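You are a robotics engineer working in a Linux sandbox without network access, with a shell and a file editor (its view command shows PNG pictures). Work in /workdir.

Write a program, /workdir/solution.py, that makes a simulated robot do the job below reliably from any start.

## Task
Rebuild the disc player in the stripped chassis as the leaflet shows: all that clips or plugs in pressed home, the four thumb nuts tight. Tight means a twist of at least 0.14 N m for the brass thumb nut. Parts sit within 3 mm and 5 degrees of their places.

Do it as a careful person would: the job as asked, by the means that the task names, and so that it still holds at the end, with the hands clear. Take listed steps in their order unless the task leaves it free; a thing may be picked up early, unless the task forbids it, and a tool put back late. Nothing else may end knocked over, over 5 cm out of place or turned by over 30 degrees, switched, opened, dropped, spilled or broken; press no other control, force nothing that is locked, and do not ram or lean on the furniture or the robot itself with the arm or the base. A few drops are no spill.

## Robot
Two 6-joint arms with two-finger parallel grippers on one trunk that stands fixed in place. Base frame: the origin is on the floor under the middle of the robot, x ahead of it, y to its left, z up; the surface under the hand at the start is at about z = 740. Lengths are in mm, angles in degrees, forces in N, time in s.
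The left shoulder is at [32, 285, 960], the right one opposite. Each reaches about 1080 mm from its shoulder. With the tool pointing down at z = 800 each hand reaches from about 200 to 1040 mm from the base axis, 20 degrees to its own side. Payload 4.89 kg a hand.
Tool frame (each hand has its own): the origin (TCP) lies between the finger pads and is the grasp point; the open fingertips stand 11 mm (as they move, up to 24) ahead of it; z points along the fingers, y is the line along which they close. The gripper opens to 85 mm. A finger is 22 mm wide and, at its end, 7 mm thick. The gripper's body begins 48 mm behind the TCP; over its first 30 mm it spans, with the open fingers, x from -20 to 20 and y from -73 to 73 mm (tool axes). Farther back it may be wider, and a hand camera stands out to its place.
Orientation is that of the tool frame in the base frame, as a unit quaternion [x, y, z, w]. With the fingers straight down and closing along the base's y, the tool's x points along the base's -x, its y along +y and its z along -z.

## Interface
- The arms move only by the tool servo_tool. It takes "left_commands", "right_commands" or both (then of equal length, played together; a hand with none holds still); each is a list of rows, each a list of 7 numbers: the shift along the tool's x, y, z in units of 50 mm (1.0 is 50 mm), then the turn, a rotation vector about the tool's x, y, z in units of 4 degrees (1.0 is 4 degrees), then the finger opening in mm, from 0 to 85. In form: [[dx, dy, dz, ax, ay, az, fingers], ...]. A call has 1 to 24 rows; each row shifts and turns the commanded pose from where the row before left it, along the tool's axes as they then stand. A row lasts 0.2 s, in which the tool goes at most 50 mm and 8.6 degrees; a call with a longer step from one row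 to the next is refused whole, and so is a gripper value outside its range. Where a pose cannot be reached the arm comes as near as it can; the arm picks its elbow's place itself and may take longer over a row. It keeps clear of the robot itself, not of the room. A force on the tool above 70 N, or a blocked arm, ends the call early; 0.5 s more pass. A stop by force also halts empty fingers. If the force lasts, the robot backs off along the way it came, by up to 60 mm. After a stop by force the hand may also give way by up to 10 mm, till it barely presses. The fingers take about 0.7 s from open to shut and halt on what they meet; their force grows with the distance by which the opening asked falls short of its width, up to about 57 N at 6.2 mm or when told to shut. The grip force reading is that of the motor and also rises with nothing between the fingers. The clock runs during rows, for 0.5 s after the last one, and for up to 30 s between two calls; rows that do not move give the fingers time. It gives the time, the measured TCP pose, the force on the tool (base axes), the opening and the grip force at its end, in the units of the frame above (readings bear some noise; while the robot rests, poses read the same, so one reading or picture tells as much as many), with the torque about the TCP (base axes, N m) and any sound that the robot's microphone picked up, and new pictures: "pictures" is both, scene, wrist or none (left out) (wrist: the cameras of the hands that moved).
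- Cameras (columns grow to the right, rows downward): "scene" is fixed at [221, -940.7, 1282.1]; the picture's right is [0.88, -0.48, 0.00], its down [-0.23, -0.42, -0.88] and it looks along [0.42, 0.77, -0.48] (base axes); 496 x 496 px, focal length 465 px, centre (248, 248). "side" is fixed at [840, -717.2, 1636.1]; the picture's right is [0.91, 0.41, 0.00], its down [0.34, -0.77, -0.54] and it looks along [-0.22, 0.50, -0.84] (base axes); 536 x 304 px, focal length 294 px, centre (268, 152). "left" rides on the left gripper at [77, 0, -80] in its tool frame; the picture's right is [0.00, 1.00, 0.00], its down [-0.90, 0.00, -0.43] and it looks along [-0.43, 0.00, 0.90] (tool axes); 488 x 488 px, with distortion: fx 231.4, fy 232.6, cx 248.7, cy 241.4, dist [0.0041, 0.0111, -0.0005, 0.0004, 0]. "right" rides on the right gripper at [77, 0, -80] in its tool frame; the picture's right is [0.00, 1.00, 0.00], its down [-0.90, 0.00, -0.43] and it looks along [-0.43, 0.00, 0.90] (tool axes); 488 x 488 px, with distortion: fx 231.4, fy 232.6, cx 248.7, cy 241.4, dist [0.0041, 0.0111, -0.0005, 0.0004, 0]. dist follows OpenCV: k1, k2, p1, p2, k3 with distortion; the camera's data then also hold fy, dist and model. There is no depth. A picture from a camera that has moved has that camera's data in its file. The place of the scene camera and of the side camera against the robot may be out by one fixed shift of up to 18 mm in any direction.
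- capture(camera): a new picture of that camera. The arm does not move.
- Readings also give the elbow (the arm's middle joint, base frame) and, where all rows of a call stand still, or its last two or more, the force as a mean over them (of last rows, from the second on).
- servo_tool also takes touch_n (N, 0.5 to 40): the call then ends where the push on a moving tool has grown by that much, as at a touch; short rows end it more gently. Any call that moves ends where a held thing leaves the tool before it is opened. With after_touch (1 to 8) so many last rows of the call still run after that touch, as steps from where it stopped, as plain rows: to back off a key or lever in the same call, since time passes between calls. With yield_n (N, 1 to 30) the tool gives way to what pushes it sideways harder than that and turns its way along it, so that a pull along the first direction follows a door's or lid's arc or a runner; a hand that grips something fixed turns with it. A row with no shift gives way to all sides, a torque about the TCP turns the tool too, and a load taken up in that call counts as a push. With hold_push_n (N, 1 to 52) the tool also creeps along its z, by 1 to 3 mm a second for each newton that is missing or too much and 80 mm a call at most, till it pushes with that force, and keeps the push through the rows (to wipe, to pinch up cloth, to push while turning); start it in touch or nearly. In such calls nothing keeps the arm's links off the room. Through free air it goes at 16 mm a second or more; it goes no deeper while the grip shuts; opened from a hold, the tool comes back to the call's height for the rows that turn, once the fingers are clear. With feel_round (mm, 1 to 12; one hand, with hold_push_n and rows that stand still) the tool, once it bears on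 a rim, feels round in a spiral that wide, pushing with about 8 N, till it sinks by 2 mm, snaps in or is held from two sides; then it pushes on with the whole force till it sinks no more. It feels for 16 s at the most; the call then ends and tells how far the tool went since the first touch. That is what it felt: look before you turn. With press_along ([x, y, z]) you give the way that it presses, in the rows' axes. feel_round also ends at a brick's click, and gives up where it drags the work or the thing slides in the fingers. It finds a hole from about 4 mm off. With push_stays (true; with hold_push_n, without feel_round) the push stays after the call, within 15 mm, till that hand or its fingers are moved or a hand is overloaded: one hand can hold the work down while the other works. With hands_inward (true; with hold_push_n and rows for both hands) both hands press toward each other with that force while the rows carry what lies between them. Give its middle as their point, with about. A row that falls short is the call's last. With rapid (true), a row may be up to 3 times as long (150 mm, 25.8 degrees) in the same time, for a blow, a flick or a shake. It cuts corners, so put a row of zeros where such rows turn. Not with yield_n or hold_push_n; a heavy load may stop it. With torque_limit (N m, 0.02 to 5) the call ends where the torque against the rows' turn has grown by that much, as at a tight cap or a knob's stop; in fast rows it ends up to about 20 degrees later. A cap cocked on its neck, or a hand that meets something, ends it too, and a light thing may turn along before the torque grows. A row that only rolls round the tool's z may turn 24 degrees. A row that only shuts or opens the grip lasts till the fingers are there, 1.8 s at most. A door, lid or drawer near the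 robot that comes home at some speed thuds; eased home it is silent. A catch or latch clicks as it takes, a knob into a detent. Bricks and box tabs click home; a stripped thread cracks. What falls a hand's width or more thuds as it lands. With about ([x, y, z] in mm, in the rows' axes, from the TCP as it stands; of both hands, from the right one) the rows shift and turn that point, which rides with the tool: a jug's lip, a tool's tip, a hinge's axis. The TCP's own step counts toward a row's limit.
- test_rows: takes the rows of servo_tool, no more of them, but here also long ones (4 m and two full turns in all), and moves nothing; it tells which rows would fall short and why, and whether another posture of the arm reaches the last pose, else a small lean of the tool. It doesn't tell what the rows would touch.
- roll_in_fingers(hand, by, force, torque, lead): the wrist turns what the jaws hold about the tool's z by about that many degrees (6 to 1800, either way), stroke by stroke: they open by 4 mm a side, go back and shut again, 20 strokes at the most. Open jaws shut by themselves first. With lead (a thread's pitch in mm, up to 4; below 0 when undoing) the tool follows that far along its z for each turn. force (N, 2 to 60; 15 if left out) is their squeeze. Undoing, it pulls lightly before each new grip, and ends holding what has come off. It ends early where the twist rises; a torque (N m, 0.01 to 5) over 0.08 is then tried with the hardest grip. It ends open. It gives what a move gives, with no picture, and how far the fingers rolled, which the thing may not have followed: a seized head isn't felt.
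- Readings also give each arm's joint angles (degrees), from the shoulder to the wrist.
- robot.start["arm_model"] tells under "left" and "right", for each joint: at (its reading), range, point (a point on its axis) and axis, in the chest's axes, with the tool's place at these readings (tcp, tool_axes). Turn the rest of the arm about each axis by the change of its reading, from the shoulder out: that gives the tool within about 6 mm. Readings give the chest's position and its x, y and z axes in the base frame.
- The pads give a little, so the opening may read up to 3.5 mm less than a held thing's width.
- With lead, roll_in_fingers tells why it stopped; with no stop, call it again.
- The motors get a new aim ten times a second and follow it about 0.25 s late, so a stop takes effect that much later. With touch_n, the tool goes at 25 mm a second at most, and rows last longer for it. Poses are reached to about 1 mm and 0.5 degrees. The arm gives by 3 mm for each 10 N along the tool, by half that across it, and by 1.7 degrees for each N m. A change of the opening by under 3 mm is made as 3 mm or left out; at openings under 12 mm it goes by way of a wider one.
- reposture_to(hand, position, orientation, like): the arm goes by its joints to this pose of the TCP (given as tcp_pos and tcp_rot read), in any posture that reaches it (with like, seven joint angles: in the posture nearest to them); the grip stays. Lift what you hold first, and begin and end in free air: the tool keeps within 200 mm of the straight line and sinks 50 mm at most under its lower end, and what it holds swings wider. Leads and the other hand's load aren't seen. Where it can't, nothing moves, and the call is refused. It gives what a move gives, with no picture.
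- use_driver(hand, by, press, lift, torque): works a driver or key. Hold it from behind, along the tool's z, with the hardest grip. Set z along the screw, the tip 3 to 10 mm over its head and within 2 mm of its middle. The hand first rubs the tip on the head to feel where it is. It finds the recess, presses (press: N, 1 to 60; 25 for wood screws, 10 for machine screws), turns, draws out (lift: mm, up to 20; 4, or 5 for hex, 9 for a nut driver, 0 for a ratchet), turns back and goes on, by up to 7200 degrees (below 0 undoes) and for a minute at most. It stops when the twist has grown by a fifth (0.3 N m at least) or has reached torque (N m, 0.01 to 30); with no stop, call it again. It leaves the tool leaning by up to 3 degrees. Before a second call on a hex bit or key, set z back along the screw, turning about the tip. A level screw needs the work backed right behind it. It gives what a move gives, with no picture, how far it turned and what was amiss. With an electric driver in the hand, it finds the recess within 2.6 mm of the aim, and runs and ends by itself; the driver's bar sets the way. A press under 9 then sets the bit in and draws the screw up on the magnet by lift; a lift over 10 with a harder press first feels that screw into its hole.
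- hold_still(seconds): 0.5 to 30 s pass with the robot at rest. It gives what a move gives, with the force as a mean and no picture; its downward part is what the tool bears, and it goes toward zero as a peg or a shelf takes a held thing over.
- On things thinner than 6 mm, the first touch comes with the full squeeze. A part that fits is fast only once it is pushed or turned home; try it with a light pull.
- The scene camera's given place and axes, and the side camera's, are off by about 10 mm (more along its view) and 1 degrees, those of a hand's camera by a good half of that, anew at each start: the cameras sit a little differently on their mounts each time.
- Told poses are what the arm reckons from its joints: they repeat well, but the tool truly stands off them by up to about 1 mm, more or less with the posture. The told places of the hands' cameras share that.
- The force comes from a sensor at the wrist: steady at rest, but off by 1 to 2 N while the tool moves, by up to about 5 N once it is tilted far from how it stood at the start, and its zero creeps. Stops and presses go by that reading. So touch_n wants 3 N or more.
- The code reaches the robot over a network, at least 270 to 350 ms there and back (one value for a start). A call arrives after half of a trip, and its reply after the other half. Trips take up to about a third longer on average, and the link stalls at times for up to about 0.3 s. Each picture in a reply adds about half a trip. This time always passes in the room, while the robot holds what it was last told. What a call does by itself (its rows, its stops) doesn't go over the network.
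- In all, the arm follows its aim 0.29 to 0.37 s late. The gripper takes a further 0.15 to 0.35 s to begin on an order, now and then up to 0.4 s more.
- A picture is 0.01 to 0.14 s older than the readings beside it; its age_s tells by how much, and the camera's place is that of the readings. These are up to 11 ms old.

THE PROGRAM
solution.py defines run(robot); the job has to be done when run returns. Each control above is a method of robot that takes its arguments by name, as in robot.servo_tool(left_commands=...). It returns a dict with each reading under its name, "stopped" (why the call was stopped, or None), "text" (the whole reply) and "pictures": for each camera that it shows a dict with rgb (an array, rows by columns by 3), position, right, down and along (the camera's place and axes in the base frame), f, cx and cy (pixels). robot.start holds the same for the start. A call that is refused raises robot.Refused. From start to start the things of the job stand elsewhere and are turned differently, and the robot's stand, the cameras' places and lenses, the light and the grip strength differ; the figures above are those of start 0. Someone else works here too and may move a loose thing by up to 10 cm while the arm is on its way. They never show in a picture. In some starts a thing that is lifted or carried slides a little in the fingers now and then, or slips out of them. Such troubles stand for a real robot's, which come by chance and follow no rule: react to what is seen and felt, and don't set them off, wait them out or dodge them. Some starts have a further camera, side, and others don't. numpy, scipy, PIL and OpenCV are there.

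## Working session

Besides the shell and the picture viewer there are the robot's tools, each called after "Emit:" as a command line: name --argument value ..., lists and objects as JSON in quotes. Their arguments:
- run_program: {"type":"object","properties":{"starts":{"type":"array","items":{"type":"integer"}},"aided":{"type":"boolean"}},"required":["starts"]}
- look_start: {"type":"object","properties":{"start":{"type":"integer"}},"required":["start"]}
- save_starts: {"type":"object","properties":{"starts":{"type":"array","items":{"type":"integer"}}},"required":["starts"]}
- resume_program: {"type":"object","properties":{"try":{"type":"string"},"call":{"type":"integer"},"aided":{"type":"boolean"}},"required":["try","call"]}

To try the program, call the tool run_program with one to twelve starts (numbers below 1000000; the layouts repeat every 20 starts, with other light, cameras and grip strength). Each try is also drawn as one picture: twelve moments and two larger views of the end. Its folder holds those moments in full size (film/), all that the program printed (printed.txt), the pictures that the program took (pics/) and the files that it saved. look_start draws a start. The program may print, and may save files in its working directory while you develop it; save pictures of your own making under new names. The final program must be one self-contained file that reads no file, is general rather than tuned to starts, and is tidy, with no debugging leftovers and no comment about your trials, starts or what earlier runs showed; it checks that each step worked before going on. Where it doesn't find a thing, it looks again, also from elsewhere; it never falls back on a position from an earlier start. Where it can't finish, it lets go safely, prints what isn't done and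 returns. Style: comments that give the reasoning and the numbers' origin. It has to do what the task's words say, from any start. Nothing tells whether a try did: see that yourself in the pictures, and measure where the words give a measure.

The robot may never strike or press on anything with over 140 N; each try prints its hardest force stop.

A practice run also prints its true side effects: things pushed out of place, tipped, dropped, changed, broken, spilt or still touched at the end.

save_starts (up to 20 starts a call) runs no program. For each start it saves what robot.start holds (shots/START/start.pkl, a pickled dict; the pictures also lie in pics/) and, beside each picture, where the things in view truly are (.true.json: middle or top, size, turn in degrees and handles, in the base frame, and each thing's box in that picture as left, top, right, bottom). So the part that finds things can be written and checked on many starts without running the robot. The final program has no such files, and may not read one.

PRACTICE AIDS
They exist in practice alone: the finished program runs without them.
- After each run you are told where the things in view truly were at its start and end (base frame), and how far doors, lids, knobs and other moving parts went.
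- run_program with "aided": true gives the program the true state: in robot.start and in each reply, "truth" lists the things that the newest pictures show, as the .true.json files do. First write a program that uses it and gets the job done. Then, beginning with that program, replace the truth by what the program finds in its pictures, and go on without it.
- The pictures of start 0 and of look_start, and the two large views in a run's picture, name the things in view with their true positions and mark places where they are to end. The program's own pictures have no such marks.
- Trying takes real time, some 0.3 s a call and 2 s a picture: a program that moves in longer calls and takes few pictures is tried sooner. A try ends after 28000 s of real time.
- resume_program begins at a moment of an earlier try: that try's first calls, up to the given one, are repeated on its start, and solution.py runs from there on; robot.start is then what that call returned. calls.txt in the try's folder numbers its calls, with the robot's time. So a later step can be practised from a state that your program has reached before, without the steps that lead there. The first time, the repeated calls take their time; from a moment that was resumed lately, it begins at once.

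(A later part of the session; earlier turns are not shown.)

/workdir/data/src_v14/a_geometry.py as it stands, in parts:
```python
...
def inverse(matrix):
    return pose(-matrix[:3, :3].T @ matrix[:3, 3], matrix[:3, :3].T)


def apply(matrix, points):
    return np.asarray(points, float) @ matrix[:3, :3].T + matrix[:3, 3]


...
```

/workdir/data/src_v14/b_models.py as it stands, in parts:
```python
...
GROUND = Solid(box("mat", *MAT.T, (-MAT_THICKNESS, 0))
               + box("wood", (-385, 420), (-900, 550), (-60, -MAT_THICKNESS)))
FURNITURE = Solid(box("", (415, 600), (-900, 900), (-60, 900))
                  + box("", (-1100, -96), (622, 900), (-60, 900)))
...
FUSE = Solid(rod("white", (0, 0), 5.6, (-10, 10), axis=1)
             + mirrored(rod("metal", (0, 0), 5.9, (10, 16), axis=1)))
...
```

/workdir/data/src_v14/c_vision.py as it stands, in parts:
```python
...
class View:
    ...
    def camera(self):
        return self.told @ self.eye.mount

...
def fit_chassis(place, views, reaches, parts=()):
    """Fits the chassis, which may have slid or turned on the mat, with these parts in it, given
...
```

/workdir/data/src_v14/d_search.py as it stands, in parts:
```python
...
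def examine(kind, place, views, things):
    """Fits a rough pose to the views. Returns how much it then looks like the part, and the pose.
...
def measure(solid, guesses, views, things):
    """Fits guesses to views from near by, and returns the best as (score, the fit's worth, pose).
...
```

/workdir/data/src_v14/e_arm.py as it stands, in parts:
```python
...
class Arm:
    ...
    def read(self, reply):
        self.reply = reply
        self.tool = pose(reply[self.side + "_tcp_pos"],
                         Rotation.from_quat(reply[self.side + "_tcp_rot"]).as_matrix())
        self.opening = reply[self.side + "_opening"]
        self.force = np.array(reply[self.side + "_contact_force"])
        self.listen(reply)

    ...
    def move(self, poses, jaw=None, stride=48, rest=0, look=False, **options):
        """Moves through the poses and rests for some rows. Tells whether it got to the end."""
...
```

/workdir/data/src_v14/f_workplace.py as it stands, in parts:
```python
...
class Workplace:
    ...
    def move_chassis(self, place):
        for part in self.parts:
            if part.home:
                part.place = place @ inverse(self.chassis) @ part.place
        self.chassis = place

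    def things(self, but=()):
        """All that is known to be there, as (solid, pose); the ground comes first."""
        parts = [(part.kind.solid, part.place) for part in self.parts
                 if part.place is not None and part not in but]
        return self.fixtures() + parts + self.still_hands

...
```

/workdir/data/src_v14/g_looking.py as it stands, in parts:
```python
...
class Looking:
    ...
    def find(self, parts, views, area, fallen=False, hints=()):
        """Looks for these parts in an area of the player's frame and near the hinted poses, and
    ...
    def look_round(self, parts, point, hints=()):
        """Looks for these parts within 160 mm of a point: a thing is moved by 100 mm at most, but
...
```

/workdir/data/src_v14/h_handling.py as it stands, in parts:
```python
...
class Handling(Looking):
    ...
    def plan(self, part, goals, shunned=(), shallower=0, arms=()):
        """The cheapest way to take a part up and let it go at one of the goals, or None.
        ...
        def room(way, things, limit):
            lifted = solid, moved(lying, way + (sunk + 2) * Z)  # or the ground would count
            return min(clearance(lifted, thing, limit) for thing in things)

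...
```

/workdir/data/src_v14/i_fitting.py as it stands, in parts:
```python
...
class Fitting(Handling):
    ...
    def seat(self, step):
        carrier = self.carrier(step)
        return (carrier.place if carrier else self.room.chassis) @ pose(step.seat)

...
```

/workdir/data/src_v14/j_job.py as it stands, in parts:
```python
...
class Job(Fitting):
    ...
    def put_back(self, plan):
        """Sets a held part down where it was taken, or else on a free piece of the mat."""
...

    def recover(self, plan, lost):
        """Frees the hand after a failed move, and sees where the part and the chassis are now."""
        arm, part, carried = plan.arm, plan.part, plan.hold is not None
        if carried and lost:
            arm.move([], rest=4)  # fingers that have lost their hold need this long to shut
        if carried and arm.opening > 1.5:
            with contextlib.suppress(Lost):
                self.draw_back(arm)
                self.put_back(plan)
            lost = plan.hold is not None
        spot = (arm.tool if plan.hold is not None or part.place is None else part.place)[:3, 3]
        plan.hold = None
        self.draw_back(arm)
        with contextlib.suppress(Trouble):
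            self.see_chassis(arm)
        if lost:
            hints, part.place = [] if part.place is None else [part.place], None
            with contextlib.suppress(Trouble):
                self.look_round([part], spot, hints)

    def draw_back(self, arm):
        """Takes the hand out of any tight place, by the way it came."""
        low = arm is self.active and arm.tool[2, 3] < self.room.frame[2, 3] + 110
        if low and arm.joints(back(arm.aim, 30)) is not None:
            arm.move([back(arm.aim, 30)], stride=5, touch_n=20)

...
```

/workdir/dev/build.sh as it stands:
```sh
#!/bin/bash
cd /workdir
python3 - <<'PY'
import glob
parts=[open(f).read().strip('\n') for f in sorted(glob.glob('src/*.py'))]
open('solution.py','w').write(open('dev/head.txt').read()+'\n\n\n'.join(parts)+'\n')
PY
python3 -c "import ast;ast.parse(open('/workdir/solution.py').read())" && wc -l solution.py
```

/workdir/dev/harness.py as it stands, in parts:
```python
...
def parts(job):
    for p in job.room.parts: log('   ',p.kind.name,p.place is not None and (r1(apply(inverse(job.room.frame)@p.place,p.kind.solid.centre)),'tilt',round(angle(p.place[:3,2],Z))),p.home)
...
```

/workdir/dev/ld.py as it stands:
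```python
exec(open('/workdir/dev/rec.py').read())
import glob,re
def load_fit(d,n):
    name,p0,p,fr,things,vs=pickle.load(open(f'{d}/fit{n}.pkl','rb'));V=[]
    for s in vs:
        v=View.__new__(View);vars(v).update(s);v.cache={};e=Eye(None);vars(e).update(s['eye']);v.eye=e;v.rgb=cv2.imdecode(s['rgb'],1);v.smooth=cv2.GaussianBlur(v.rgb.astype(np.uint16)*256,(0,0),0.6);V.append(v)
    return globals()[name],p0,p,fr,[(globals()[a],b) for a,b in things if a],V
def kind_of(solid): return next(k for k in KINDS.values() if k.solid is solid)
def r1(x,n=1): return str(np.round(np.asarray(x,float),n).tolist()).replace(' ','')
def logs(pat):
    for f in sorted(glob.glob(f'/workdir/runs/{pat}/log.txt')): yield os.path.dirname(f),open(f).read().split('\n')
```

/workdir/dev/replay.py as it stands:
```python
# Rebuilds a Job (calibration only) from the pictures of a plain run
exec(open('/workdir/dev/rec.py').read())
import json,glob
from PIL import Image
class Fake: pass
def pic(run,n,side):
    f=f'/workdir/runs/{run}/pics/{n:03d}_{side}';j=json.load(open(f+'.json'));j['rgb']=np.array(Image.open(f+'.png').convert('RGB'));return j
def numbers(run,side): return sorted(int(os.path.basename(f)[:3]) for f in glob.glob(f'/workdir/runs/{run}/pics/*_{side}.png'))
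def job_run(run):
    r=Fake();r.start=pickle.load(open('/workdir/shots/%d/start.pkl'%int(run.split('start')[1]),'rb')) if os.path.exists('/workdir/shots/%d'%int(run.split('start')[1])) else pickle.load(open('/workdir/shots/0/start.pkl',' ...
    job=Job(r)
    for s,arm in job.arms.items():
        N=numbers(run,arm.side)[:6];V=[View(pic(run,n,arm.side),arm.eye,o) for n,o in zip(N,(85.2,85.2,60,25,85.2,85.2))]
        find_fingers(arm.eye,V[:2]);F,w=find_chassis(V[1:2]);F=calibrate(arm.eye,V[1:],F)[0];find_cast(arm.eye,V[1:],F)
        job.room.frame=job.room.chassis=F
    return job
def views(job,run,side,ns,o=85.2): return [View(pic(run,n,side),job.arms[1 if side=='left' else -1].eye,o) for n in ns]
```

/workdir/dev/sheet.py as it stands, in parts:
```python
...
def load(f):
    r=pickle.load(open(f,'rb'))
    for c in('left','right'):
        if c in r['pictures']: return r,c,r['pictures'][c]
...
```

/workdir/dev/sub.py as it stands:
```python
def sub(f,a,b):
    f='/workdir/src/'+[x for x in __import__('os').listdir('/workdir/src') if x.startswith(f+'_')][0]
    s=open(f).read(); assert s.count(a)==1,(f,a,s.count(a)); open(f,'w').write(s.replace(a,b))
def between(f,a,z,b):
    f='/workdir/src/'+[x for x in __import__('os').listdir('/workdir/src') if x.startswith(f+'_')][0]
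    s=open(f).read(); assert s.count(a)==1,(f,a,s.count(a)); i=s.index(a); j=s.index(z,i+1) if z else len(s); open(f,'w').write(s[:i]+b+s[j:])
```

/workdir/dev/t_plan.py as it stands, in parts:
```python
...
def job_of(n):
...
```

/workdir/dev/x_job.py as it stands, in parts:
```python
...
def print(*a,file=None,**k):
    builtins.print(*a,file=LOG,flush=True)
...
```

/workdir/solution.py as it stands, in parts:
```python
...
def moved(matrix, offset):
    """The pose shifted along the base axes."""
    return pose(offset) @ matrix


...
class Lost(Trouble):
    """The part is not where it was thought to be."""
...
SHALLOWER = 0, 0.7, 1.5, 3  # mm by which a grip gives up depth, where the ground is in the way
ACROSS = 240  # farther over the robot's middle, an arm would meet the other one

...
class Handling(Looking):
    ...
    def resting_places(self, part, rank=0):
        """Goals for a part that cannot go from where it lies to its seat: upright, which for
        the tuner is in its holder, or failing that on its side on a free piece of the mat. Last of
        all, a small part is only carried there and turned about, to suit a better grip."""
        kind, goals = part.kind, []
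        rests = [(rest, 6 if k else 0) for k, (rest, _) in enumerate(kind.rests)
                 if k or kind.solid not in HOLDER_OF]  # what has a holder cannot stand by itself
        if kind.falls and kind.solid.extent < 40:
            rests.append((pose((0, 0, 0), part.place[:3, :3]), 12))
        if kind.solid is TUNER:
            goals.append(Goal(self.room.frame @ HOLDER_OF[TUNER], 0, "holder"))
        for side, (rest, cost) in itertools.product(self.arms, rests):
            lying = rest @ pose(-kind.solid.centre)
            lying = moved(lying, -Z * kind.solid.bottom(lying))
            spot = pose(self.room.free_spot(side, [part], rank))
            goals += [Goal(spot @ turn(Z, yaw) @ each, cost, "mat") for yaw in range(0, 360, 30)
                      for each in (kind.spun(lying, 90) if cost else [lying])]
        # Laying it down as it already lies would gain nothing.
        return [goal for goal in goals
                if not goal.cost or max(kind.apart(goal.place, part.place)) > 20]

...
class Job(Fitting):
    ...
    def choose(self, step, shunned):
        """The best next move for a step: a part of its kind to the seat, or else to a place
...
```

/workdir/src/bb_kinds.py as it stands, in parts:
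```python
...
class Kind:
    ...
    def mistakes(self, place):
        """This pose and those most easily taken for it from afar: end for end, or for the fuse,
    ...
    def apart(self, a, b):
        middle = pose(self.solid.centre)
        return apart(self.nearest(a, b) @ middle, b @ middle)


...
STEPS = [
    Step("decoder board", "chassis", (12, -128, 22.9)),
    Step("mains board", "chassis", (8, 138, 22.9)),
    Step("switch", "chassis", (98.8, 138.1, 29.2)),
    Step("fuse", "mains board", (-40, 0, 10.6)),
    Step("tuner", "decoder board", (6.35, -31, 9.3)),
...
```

```bash
cd /workdir && cat > /tmp/e5.py <<'E'
exec(open('dev/sub.py').read())
between('j','    def recover(self','    def draw_back','''    def recover(self, plan, lost):
        """Frees the hand after a failed move, and sees where the part and the chassis are now."""
        arm, part = plan.arm, plan.part
        if plan.hold is not None:
            with contextlib.suppress(Lost):
                if lost:
                    arm.move([], rest=4)  # fingers that have lost their hold need this long to shut
                if arm.opening > 1.5:
                    self.draw_back(arm)
                    self.put_back(plan)
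            lost = plan.hold is not None
        spot = (arm.tool if plan.hold is not None or part.place is None else part.place)[:3, 3]
        plan.hold = None
        # A move also ends as a slip where shut fingers come away from something that they touch.
        for action in (self.draw_back, self.see_chassis):
            with contextlib.suppress(Trouble):
                action(arm)
        if lost:  # it may have dropped straight back, or straight onto its goal
            hints = [place for place in (part.place, plan.goal.place) if place is not None]
            part.place = None
            with contextlib.suppress(Trouble):
                self.look_round([part], spot, hints)

''')
E
python3 /tmp/e5.py; cat dev/t_seated.py | head -20; python3 - <<'E'
import json,glob,os
for r in ('069_start276','068_start217'):
  print('\n',r)
  for f in sorted(glob.glob(f'runs/{r}/pics/*t.json')):
    j=json.load(open(f));n=int(os.path.basename(f)[:3])
    if n>200 and j['position'][2]>935: print(os.path.basename(f)[:5],[round(x) for x in j['position']],end='; ')
E
```

```text
exec(open('/workdir/dev/ld.py').read())
S=sys.argv[1];R=[]
for d,L in logs(sys.argv[2]):
    for i,l in enumerate(L):
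        if l.startswith('   seated') and f' {S} ' in L[i-1]:
            j=i-1
            while f' {S} ' in L[j-1]: j-=1
            n=int(re.search(r'#(\d+)',L[j])[1]);solid,p0,p,fr,things,V=load_fit(d,n)
            w0=max(float(x.split()[-1]) for x in L[j:i]);out=[];W=[]
            for x in (-6,6):
                q,w=fit(solid,p0@shift(x,0,0),V,leeway(pose(solid.centre),(0.7,0.7,0.3),(0.3,4,1)),things,12)
                out.append(f'{w:.2f} '+r1(apply(q,solid.centre)-apply(p0,solid.centre)));W.append(w)
            R.append((w0-max(W),f"{d[-12:]} {n} {len(V)} {w0} {' | '.join(out)} {l}"))
print(len(R))
for _,s in sorted(R)[:6]: print(s)

 069_start276
339_r [617, 18, 1006]; 341_r [617, 137, 1007]; 342_r [676, -217, 946]; 343_r [676, -147, 945]; 344_r [796, -122, 946]; 345_r [796, -241, 946]; 445_r [616, 19, 1006]; 446_r [616, 139, 1006]; 447_r [794, -288, 945]; 448_r [794, -217, 946]; 449_r [854, -193, 946]; 450_r [884, -312, 946]; 490_r [497, -148, 946]; 491_r [497, 72, 946]; 493_l [621, 15, 995]; 494_l [621, 135, 995]; 495_l [732, 3, 937]; 496_l [732, 224, 936]; 497_l [828, 129, 938]; 506_l [585, 150, 956]; 520_l [483, -34, 937]; 521_l [483, 186, 937]; 
 068_start217
340_r [519, -36, 1006]; 341_r [519, 84, 1006]; 342_r [528, -274, 946]; 343_r [528, -204, 945]; 344_r [647, -179, 946]; 345_r [647, -299, 946]; 482_r [398, -202, 946]; 483_r [398, 18, 945]; 484_r [518, -37, 1005]; 485_r [517, 84, 1005]; 486_r [627, -47, 945]; 487_r [627, 174, 945]; 488_r [729, 46, 936]; 496_r [487, -52, 955]; 512_r [377, -87, 946]; 513_r [377, 133, 946]; 
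```

```bash
cd /workdir && cat > /tmp/th.py <<'E'
exec(open('/workdir/dev/replay.py').read())
import time
def test(run,sets,done,ks):
    job=job_run(run);room=job.room
    V=sum((views(job,run,s,ns) for s,ns in sets),[])
    room.move_chassis(fit_chassis(room.chassis,V,(14,6))[0])
    for k in ks:
        for i,p in enumerate(room.parts): p.place,p.home=None,False
        for i in range(done): room.parts[i].place=job.seat(STEPS[i]);room.parts[i].home=True
        part=room.parts[k];seat=job.seat(STEPS[k]);part.home=False;o=[]
        x,y,_=apply(inverse(room.frame),seat[:3,3])
        for hints in ([],[seat])[k>=done:]:
            part.place=None;job.find([part],V,((x-60,y-60),(x+60,y+60)) if part.kind.solid.extent<40 else ((x-110,y-110),(x+110,y+110)),True,hints)
            o.append(part.place is not None and np.round(part.kind.apart(part.place,seat),1).tolist())
        part.place=None
        print(run,part.kind.name,'there' if k<done else 'empty',o,round(examine(part.kind,seat,V,[t for t in room.things() if t[0] not in (GROUND,FURNITURE)])[0],2),flush=True)
if sys.argv[1]=='a':
    test('069_start276',[('left',[493,494,495,496])],17,[2,3,4,5,14,15,16])
    test('068_start256',[('left',[262,263,264,265])],6,[6,7,8,10])
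else:
    test('069_start276',[('right',[339,341,343,344])],11,[14,15,16,17])
    test('067_start210',[('left',[121,122,123,124])],2,[2,3])
    test('067_start210',[('left',[118,119])],2,[4,5])
E
export OMP_NUM_THREADS=1 OPENBLAS_NUM_THREADS=1
(timeout 240 python3 /tmp/th.py a > /tmp/o1.txt 2>&1 & timeout 240 python3 /tmp/th.py b > /tmp/o2.txt 2>&1; wait); cat /tmp/o1.txt /tmp/o2.txt
```

```text
069_start276 switch there [[1.6, 1.1], [1.6, 1.1]] 0.59
069_start276 fuse there [[5.8, 9.3], [2.0, 1.2]] 0.54
069_start276 tuner there [[1.1, 0.6], [1.1, 0.6]] 0.46
069_start276 cooler there [[7.5, 100.3], [7.5, 100.3]] 0.75
069_start276 thumb nut there [[0.5, 1.9], [0.5, 2.2]] 0.74
069_start276 clamp bridge there [False, [0.8, 0.2]] 0.47
069_start276 display there [[1.0, 2.2], [0.9, 2.2]] 0.55
068_start256 damper empty [False] -0.04
068_start256 damper empty [False] -0.05
068_start256 damper empty [False] -0.05
068_start256 drive empty [False] -0.01
069_start276 thumb nut empty [False] -0.06
069_start276 clamp bridge empty [False] 0.05
069_start276 display empty [False] -0.04
069_start276 front panel empty [False] 0.02
067_start210 switch empty [[44.2, 124.0]] -0.07
067_start210 fuse empty [[2.7, 4.0]] 0.1
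067_start210 tuner empty [False] -0.0
```

```bash
cd /workdir && cat > /tmp/e6.py <<'E'
exec(open('dev/sub.py').read())
sub('j','''            hints = [place for place in (part.place, plan.goal.place) if place is not None]
''','''            hints = [place for place in (part.place, plan.goal.place) if place is not None
                     and np.linalg.norm(place[:2, 3] - spot[:2]) < part.kind.solid.extent + 20]
''')
E
python3 /tmp/e6.py
cat > /tmp/th2.py <<'E'
exec(open('/workdir/dev/replay.py').read())
def test(run,sets,close):
    job=job_run(run);room=job.room;ims=[]
    for i in range(2): room.parts[i].place=job.seat(STEPS[i]);room.parts[i].home=True
    part=room.parts[3]
    for ns in sets:
        V=views(job,run,'left',ns)
        room.move_chassis(fit_chassis(room.chassis,V,(14,6))[0]);seat=job.seat(STEPS[3]);o=[]
        x,y,_=apply(inverse(room.frame),seat[:3,3])
        for hints in ([],[seat]):
            part.place=None;job.find([part],V,((x-160,y-160),(x+160,y+160)),True,hints);p=part.place;part.place=None
            o.append(p is not None and (np.round(part.kind.apart(p,seat),1).tolist(),round(examine(part.kind,p,V,[t for t in room.things() if t[0] not in (GROUND,FURNITURE)])[0],2)))
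        print(run,ns,o,flush=True)
    for ns in close:
        V=views(job,run,'left',ns);r=measure(FUSE,part.kind.mistakes(seat),V,room.things()[1:]);print(ns,[apply(inverse(seat),v.camera[:3,3]).round() for v in V],np.round(r[:2],2),flush=True)
if sys.argv[1]=='a': test('067_start210',[[121,122,123,124],[137,138]],[[122],[138]])
else: test('067_start236',[[149,150,151,152],[161,162,163,164]],[[85],[162,163]])
E
export OMP_NUM_THREADS=1 OPENBLAS_NUM_THREADS=1
(timeout 200 python3 /tmp/th2.py a > /tmp/o1.txt 2>&1 & timeout 200 python3 /tmp/th2.py b > /tmp/o2.txt 2>&1; wait); cat /tmp/o1.txt /tmp/o2.txt
```

```text
067_start210 [121, 122, 123, 124] [([142.9, 89.7], np.float64(0.42)), ([142.9, 89.7], np.float64(0.42))]
067_start210 [137, 138] [([143.8, 88.4], np.float64(0.37)), ([143.8, 88.4], np.float64(0.37))]
[122] [array([ 49.,  52., 166.])] [0.57 0.35]
[138] [array([ 70., 118., 164.])] [0.35 0.2 ]
067_start236 [149, 150, 151, 152] [False, False]
067_start236 [161, 162, 163, 164] [([141.8, 88.0], np.float64(0.23)), ([141.8, 88.0], np.float64(0.23))]
[85] [array([ 40.,  70., 107.])] [0.29 0.25]
[162, 163] [array([-38., -13., 166.]), array([ 82.,  12., 166.])] [0.41 0.35]
```

```bash
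cd /workdir && sed -i 's/^    part=room.parts\[3\]$/    part=room.parts[3];job.find([room.parts[10]],views(job,run,"left",numbers(run,"left")[6:15]),AREAS[1])/; s/((x-160,y-160),(x+160,y+160))/((x-120,y-120),(x+120,y+120))/' /tmp/th2.py && sed -i "s/^else: test.*/else: test('067_start236',[[149,150,151,152],[161,162,163,164],[200,201,202,203],[211,212,213,214]],[])/; s/,\[\[122\],\[138\]\])/,[])/" /tmp/th2.py
export OMP_NUM_THREADS=1 OPENBLAS_NUM_THREADS=1
(timeout 200 python3 /tmp/th2.py a > /tmp/o1.txt 2>&1 & timeout 200 python3 /tmp/th2.py b > /tmp/o2.txt 2>&1; wait); cat /tmp/o1.txt /tmp/o2.txt
```

```text
067_start210 [121, 122, 123, 124] [False, ([2.7, 4.0], np.float64(0.3))]
067_start210 [137, 138] [([20.1, 69.3], np.float64(0.21)), ([20.1, 69.3], np.float64(0.21))]
067_start236 [149, 150, 151, 152] [False, False]
067_start236 [161, 162, 163, 164] [False, False]
067_start236 [200, 201, 202, 203] [False, ([11.8, 27.2], np.float64(0.42))]
067_start236 [211, 212, 213, 214] [False, False]
```

```bash
cd /workdir && cat > /tmp/e7.py <<'E'
exec(open('dev/sub.py').read())
between('j','        if lost:  # it may have dropped','            with contextlib.suppress(Trouble):\n                self.look_round([part], spot','''        if lost:
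            hints, part.place = [] if part.place is None else [part.place], None
            # It may have dropped straight onto its goal. A small part is found there unaided, and
            # its bare seat could pass for it.
            hints += [plan.goal.place] if part.kind.solid.extent > SMALL else []
''')
sub('h','''        if kind.falls and kind.solid.extent < 40:''','''        if kind.falls and kind.solid.extent < SMALL:''')
sub('h','''ACROSS = 240  #''','''SMALL = 40  # mm from a part's middle to its corners: up to that, it fits in the hand any way up
ACROSS = 240  #''')
sub('j','A small part is found there unaided, and','A small part shows there without a hint,')
sub('j','            # its bare seat could pass for it.','            # and its bare seat could pass for it.')
E
python3 /tmp/e7.py; sh dev/build.sh; python3 dev/lint.py; diff data/solution_v14.py solution.py; cp solution.py data/solution_v15.py; rm -rf data/src_v15; cp -r src data/src_v15; sed -n 1,40p solution.py
```

```text
2671 solution.py
unused in_the_chassis {'relief'}
unused askew {'relief'}
1899a1900
> SMALL = 40  # mm from a part's middle to its corners: up to that, it fits in the hand any way up
2030c2031
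<         if kind.falls and kind.solid.extent < 40:
---
>         if kind.falls and kind.solid.extent < SMALL:
2568,2571c2569,2570
<         arm, part, carried = plan.arm, plan.part, plan.hold is not None
<         if carried and lost:
<             arm.move([], rest=4)  # fingers that have lost their hold need this long to shut
<         if carried and arm.opening > 1.5:
---
>         arm, part = plan.arm, plan.part
>         if plan.hold is not None:
2573,2574c2572,2576
<                 self.draw_back(arm)
<                 self.put_back(plan)
---
>                 if lost:
>                     arm.move([], rest=4)  # fingers that have lost their hold need this long to shut
>                 if arm.opening > 1.5:
>                     self.draw_back(arm)
>                     self.put_back(plan)
2578,2580c2580,2583
<         self.draw_back(arm)
<         with contextlib.suppress(Trouble):
<             self.see_chassis(arm)
---
>         # A move also ends as a slip where shut fingers come away from something that they touch.
>         for action in (self.draw_back, self.see_chassis):
>             with contextlib.suppress(Trouble):
>                 action(arm)
2582a2586,2588
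>             # It may have dropped straight onto its goal. A small part shows there without a hint,
>             # and its bare seat could pass for it.
>             hints += [plan.goal.place] if part.kind.solid.extent > SMALL else []
"""Rebuilds the disc player in its stripped chassis, in the order of the leaflet.

The hand cameras are first corrected by their own fingers and by the chassis. Every part is
modelled as a few boxes and cylinders, and is found by fitting that model's edges and colours to
pictures from several places. For each step a grip is planned that suits both the way the part
lies and its seat; a part that lies badly is first turned over on the mat, shoved clear of its
neighbours or passed to the other hand. The part is measured again from near by, in the fingers,
and at its seat; it goes in by feel, and is pressed till it snaps or screwed till it is tight.
What has been moved or dropped is looked for and taken anew.
"""

import contextlib
import functools
import itertools
import re
from dataclasses import dataclass, replace

import cv2
import numpy as np
from scipy.linalg import eigh
from scipy.spatial.transform import Rotation

# ---------------------------------------------------------------------------------------------
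# Poses: 4 x 4 matrices, lengths in mm, angles in degrees
# ---------------------------------------------------------------------------------------------

X, Y, Z = np.eye(3)
LEVEL = np.eye(4)


def first(items):
    return items[0]


def second(items):
    return items[1]


def pose(position=(0, 0, 0), rotation=None):
    matrix = np.eye(4)
```

```bash
cd /workdir && cat > /tmp/e8.py <<'E'
exec(open('dev/sub.py').read())
sub('j','''            hints += [plan.goal.place] if part.kind.solid.extent > SMALL else []
''','''            if part.kind.solid.extent > SMALL and np.hypot(*plan.goal.place[:2, 3] - spot[:2]) < 30:
                hints.append(plan.goal.place)
''')
E
python3 /tmp/e8.py; sh dev/build.sh; python3 dev/lint.py; grep -n "def recover" -A28 solution.py; cp solution.py data/solution_v15.py; rm -rf data/src_v15; cp -r src data/src_v15
cat > /tmp/tr.py <<'E'
import sys;sys.argv=sys.argv[:1]
exec(open('/workdir/dev/t_plan.py').read())
job=job_of(30);plan=job.choose(STEPS[0],());arm=plan.arm;job.active=arm
plan.hold=inverse(plan.grip.tool);arm.tool=arm.aim=moved(plan.goal.place@plan.grip.tool,20*Z);arm.opening=0
def mv(*a,**k): print('move',k);raise Lost('slip')
arm.move=mv;job.see_chassis=lambda a:print('chassis');job.look_round=lambda p,s,h:print('round',len(h))
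job.recover(plan,True);print(plan.hold,plan.part.place)
E
python3 /tmp/tr.py
```

```text
2672 solution.py
unused in_the_chassis {'relief'}
unused askew {'relief'}
2567:    def recover(self, plan, lost):
2568-        """Frees the hand after a failed move, and sees where the part and the chassis are now."""
2569-        arm, part = plan.arm, plan.part
2570-        if plan.hold is not None:
2571-            with contextlib.suppress(Lost):
2572-                if lost:
2573-                    arm.move([], rest=4)  # fingers that have lost their hold need this long to shut
2574-                if arm.opening > 1.5:
2575-                    self.draw_back(arm)
2576-                    self.put_back(plan)
2577-            lost = plan.hold is not None
2578-        spot = (arm.tool if plan.hold is not None or part.place is None else part.place)[:3, 3]
2579-        plan.hold = None
2580-        # A move also ends as a slip where shut fingers come away from something that they touch.
2581-        for action in (self.draw_back, self.see_chassis):
2582-            with contextlib.suppress(Trouble):
2583-                action(arm)
2584-        if lost:
2585-            hints, part.place = [] if part.place is None else [part.place], None
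2586-            # It may have dropped straight onto its goal. A small part shows there without a hint,
2587-            # and its bare seat could pass for it.
2588-            if part.kind.solid.extent > SMALL and np.hypot(*plan.goal.place[:2, 3] - spot[:2]) < 30:
2589-                hints.append(plan.goal.place)
2590-            with contextlib.suppress(Trouble):
2591-                self.look_round([part], spot, hints)
2592-
2593-    def draw_back(self, arm):
2594-        """Takes the hand out of any tight place, by the way it came."""
2595-        low = arm is self.active and arm.tool[2, 3] < self.room.frame[2, 3] + 110
move {'rest': 4}
move {'stride': 5, 'touch_n': 20}
chassis
round 2
None None
```

```bash
cd /workdir && cmp solution.py data/solution_v15.py && wc -l solution.py && python3 dev/lint.py; diff data/solution_v14.py solution.py
```

```text
2672 solution.py
unused in_the_chassis {'relief'}
unused askew {'relief'}
1899a1900
> SMALL = 40  # mm from a part's middle to its corners: up to that, it fits in the hand any way up
2030c2031
<         if kind.falls and kind.solid.extent < 40:
---
>         if kind.falls and kind.solid.extent < SMALL:
2568,2571c2569,2570
<         arm, part, carried = plan.arm, plan.part, plan.hold is not None
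<         if carried and lost:
<             arm.move([], rest=4)  # fingers that have lost their hold need this long to shut
<         if carried and arm.opening > 1.5:
---
>         arm, part = plan.arm, plan.part
>         if plan.hold is not None:
2573,2574c2572,2576
<                 self.draw_back(arm)
<                 self.put_back(plan)
---
>                 if lost:
>                     arm.move([], rest=4)  # fingers that have lost their hold need this long to shut
>                 if arm.opening > 1.5:
>                     self.draw_back(arm)
>                     self.put_back(plan)
2578,2580c2580,2583
<         self.draw_back(arm)
<         with contextlib.suppress(Trouble):
<             self.see_chassis(arm)
---
>         # A move also ends as a slip where shut fingers come away from something that they touch.
>         for action in (self.draw_back, self.see_chassis):
>             with contextlib.suppress(Trouble):
>                 action(arm)
2582a2586,2589
>             # It may have dropped straight onto its goal. A small part shows there without a hint,
>             # and its bare seat could pass for it.
>             if part.kind.solid.extent > SMALL and np.hypot(*plan.goal.place[:2, 3] - spot[:2]) < 30:
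>                 hints.append(plan.goal.place)
```

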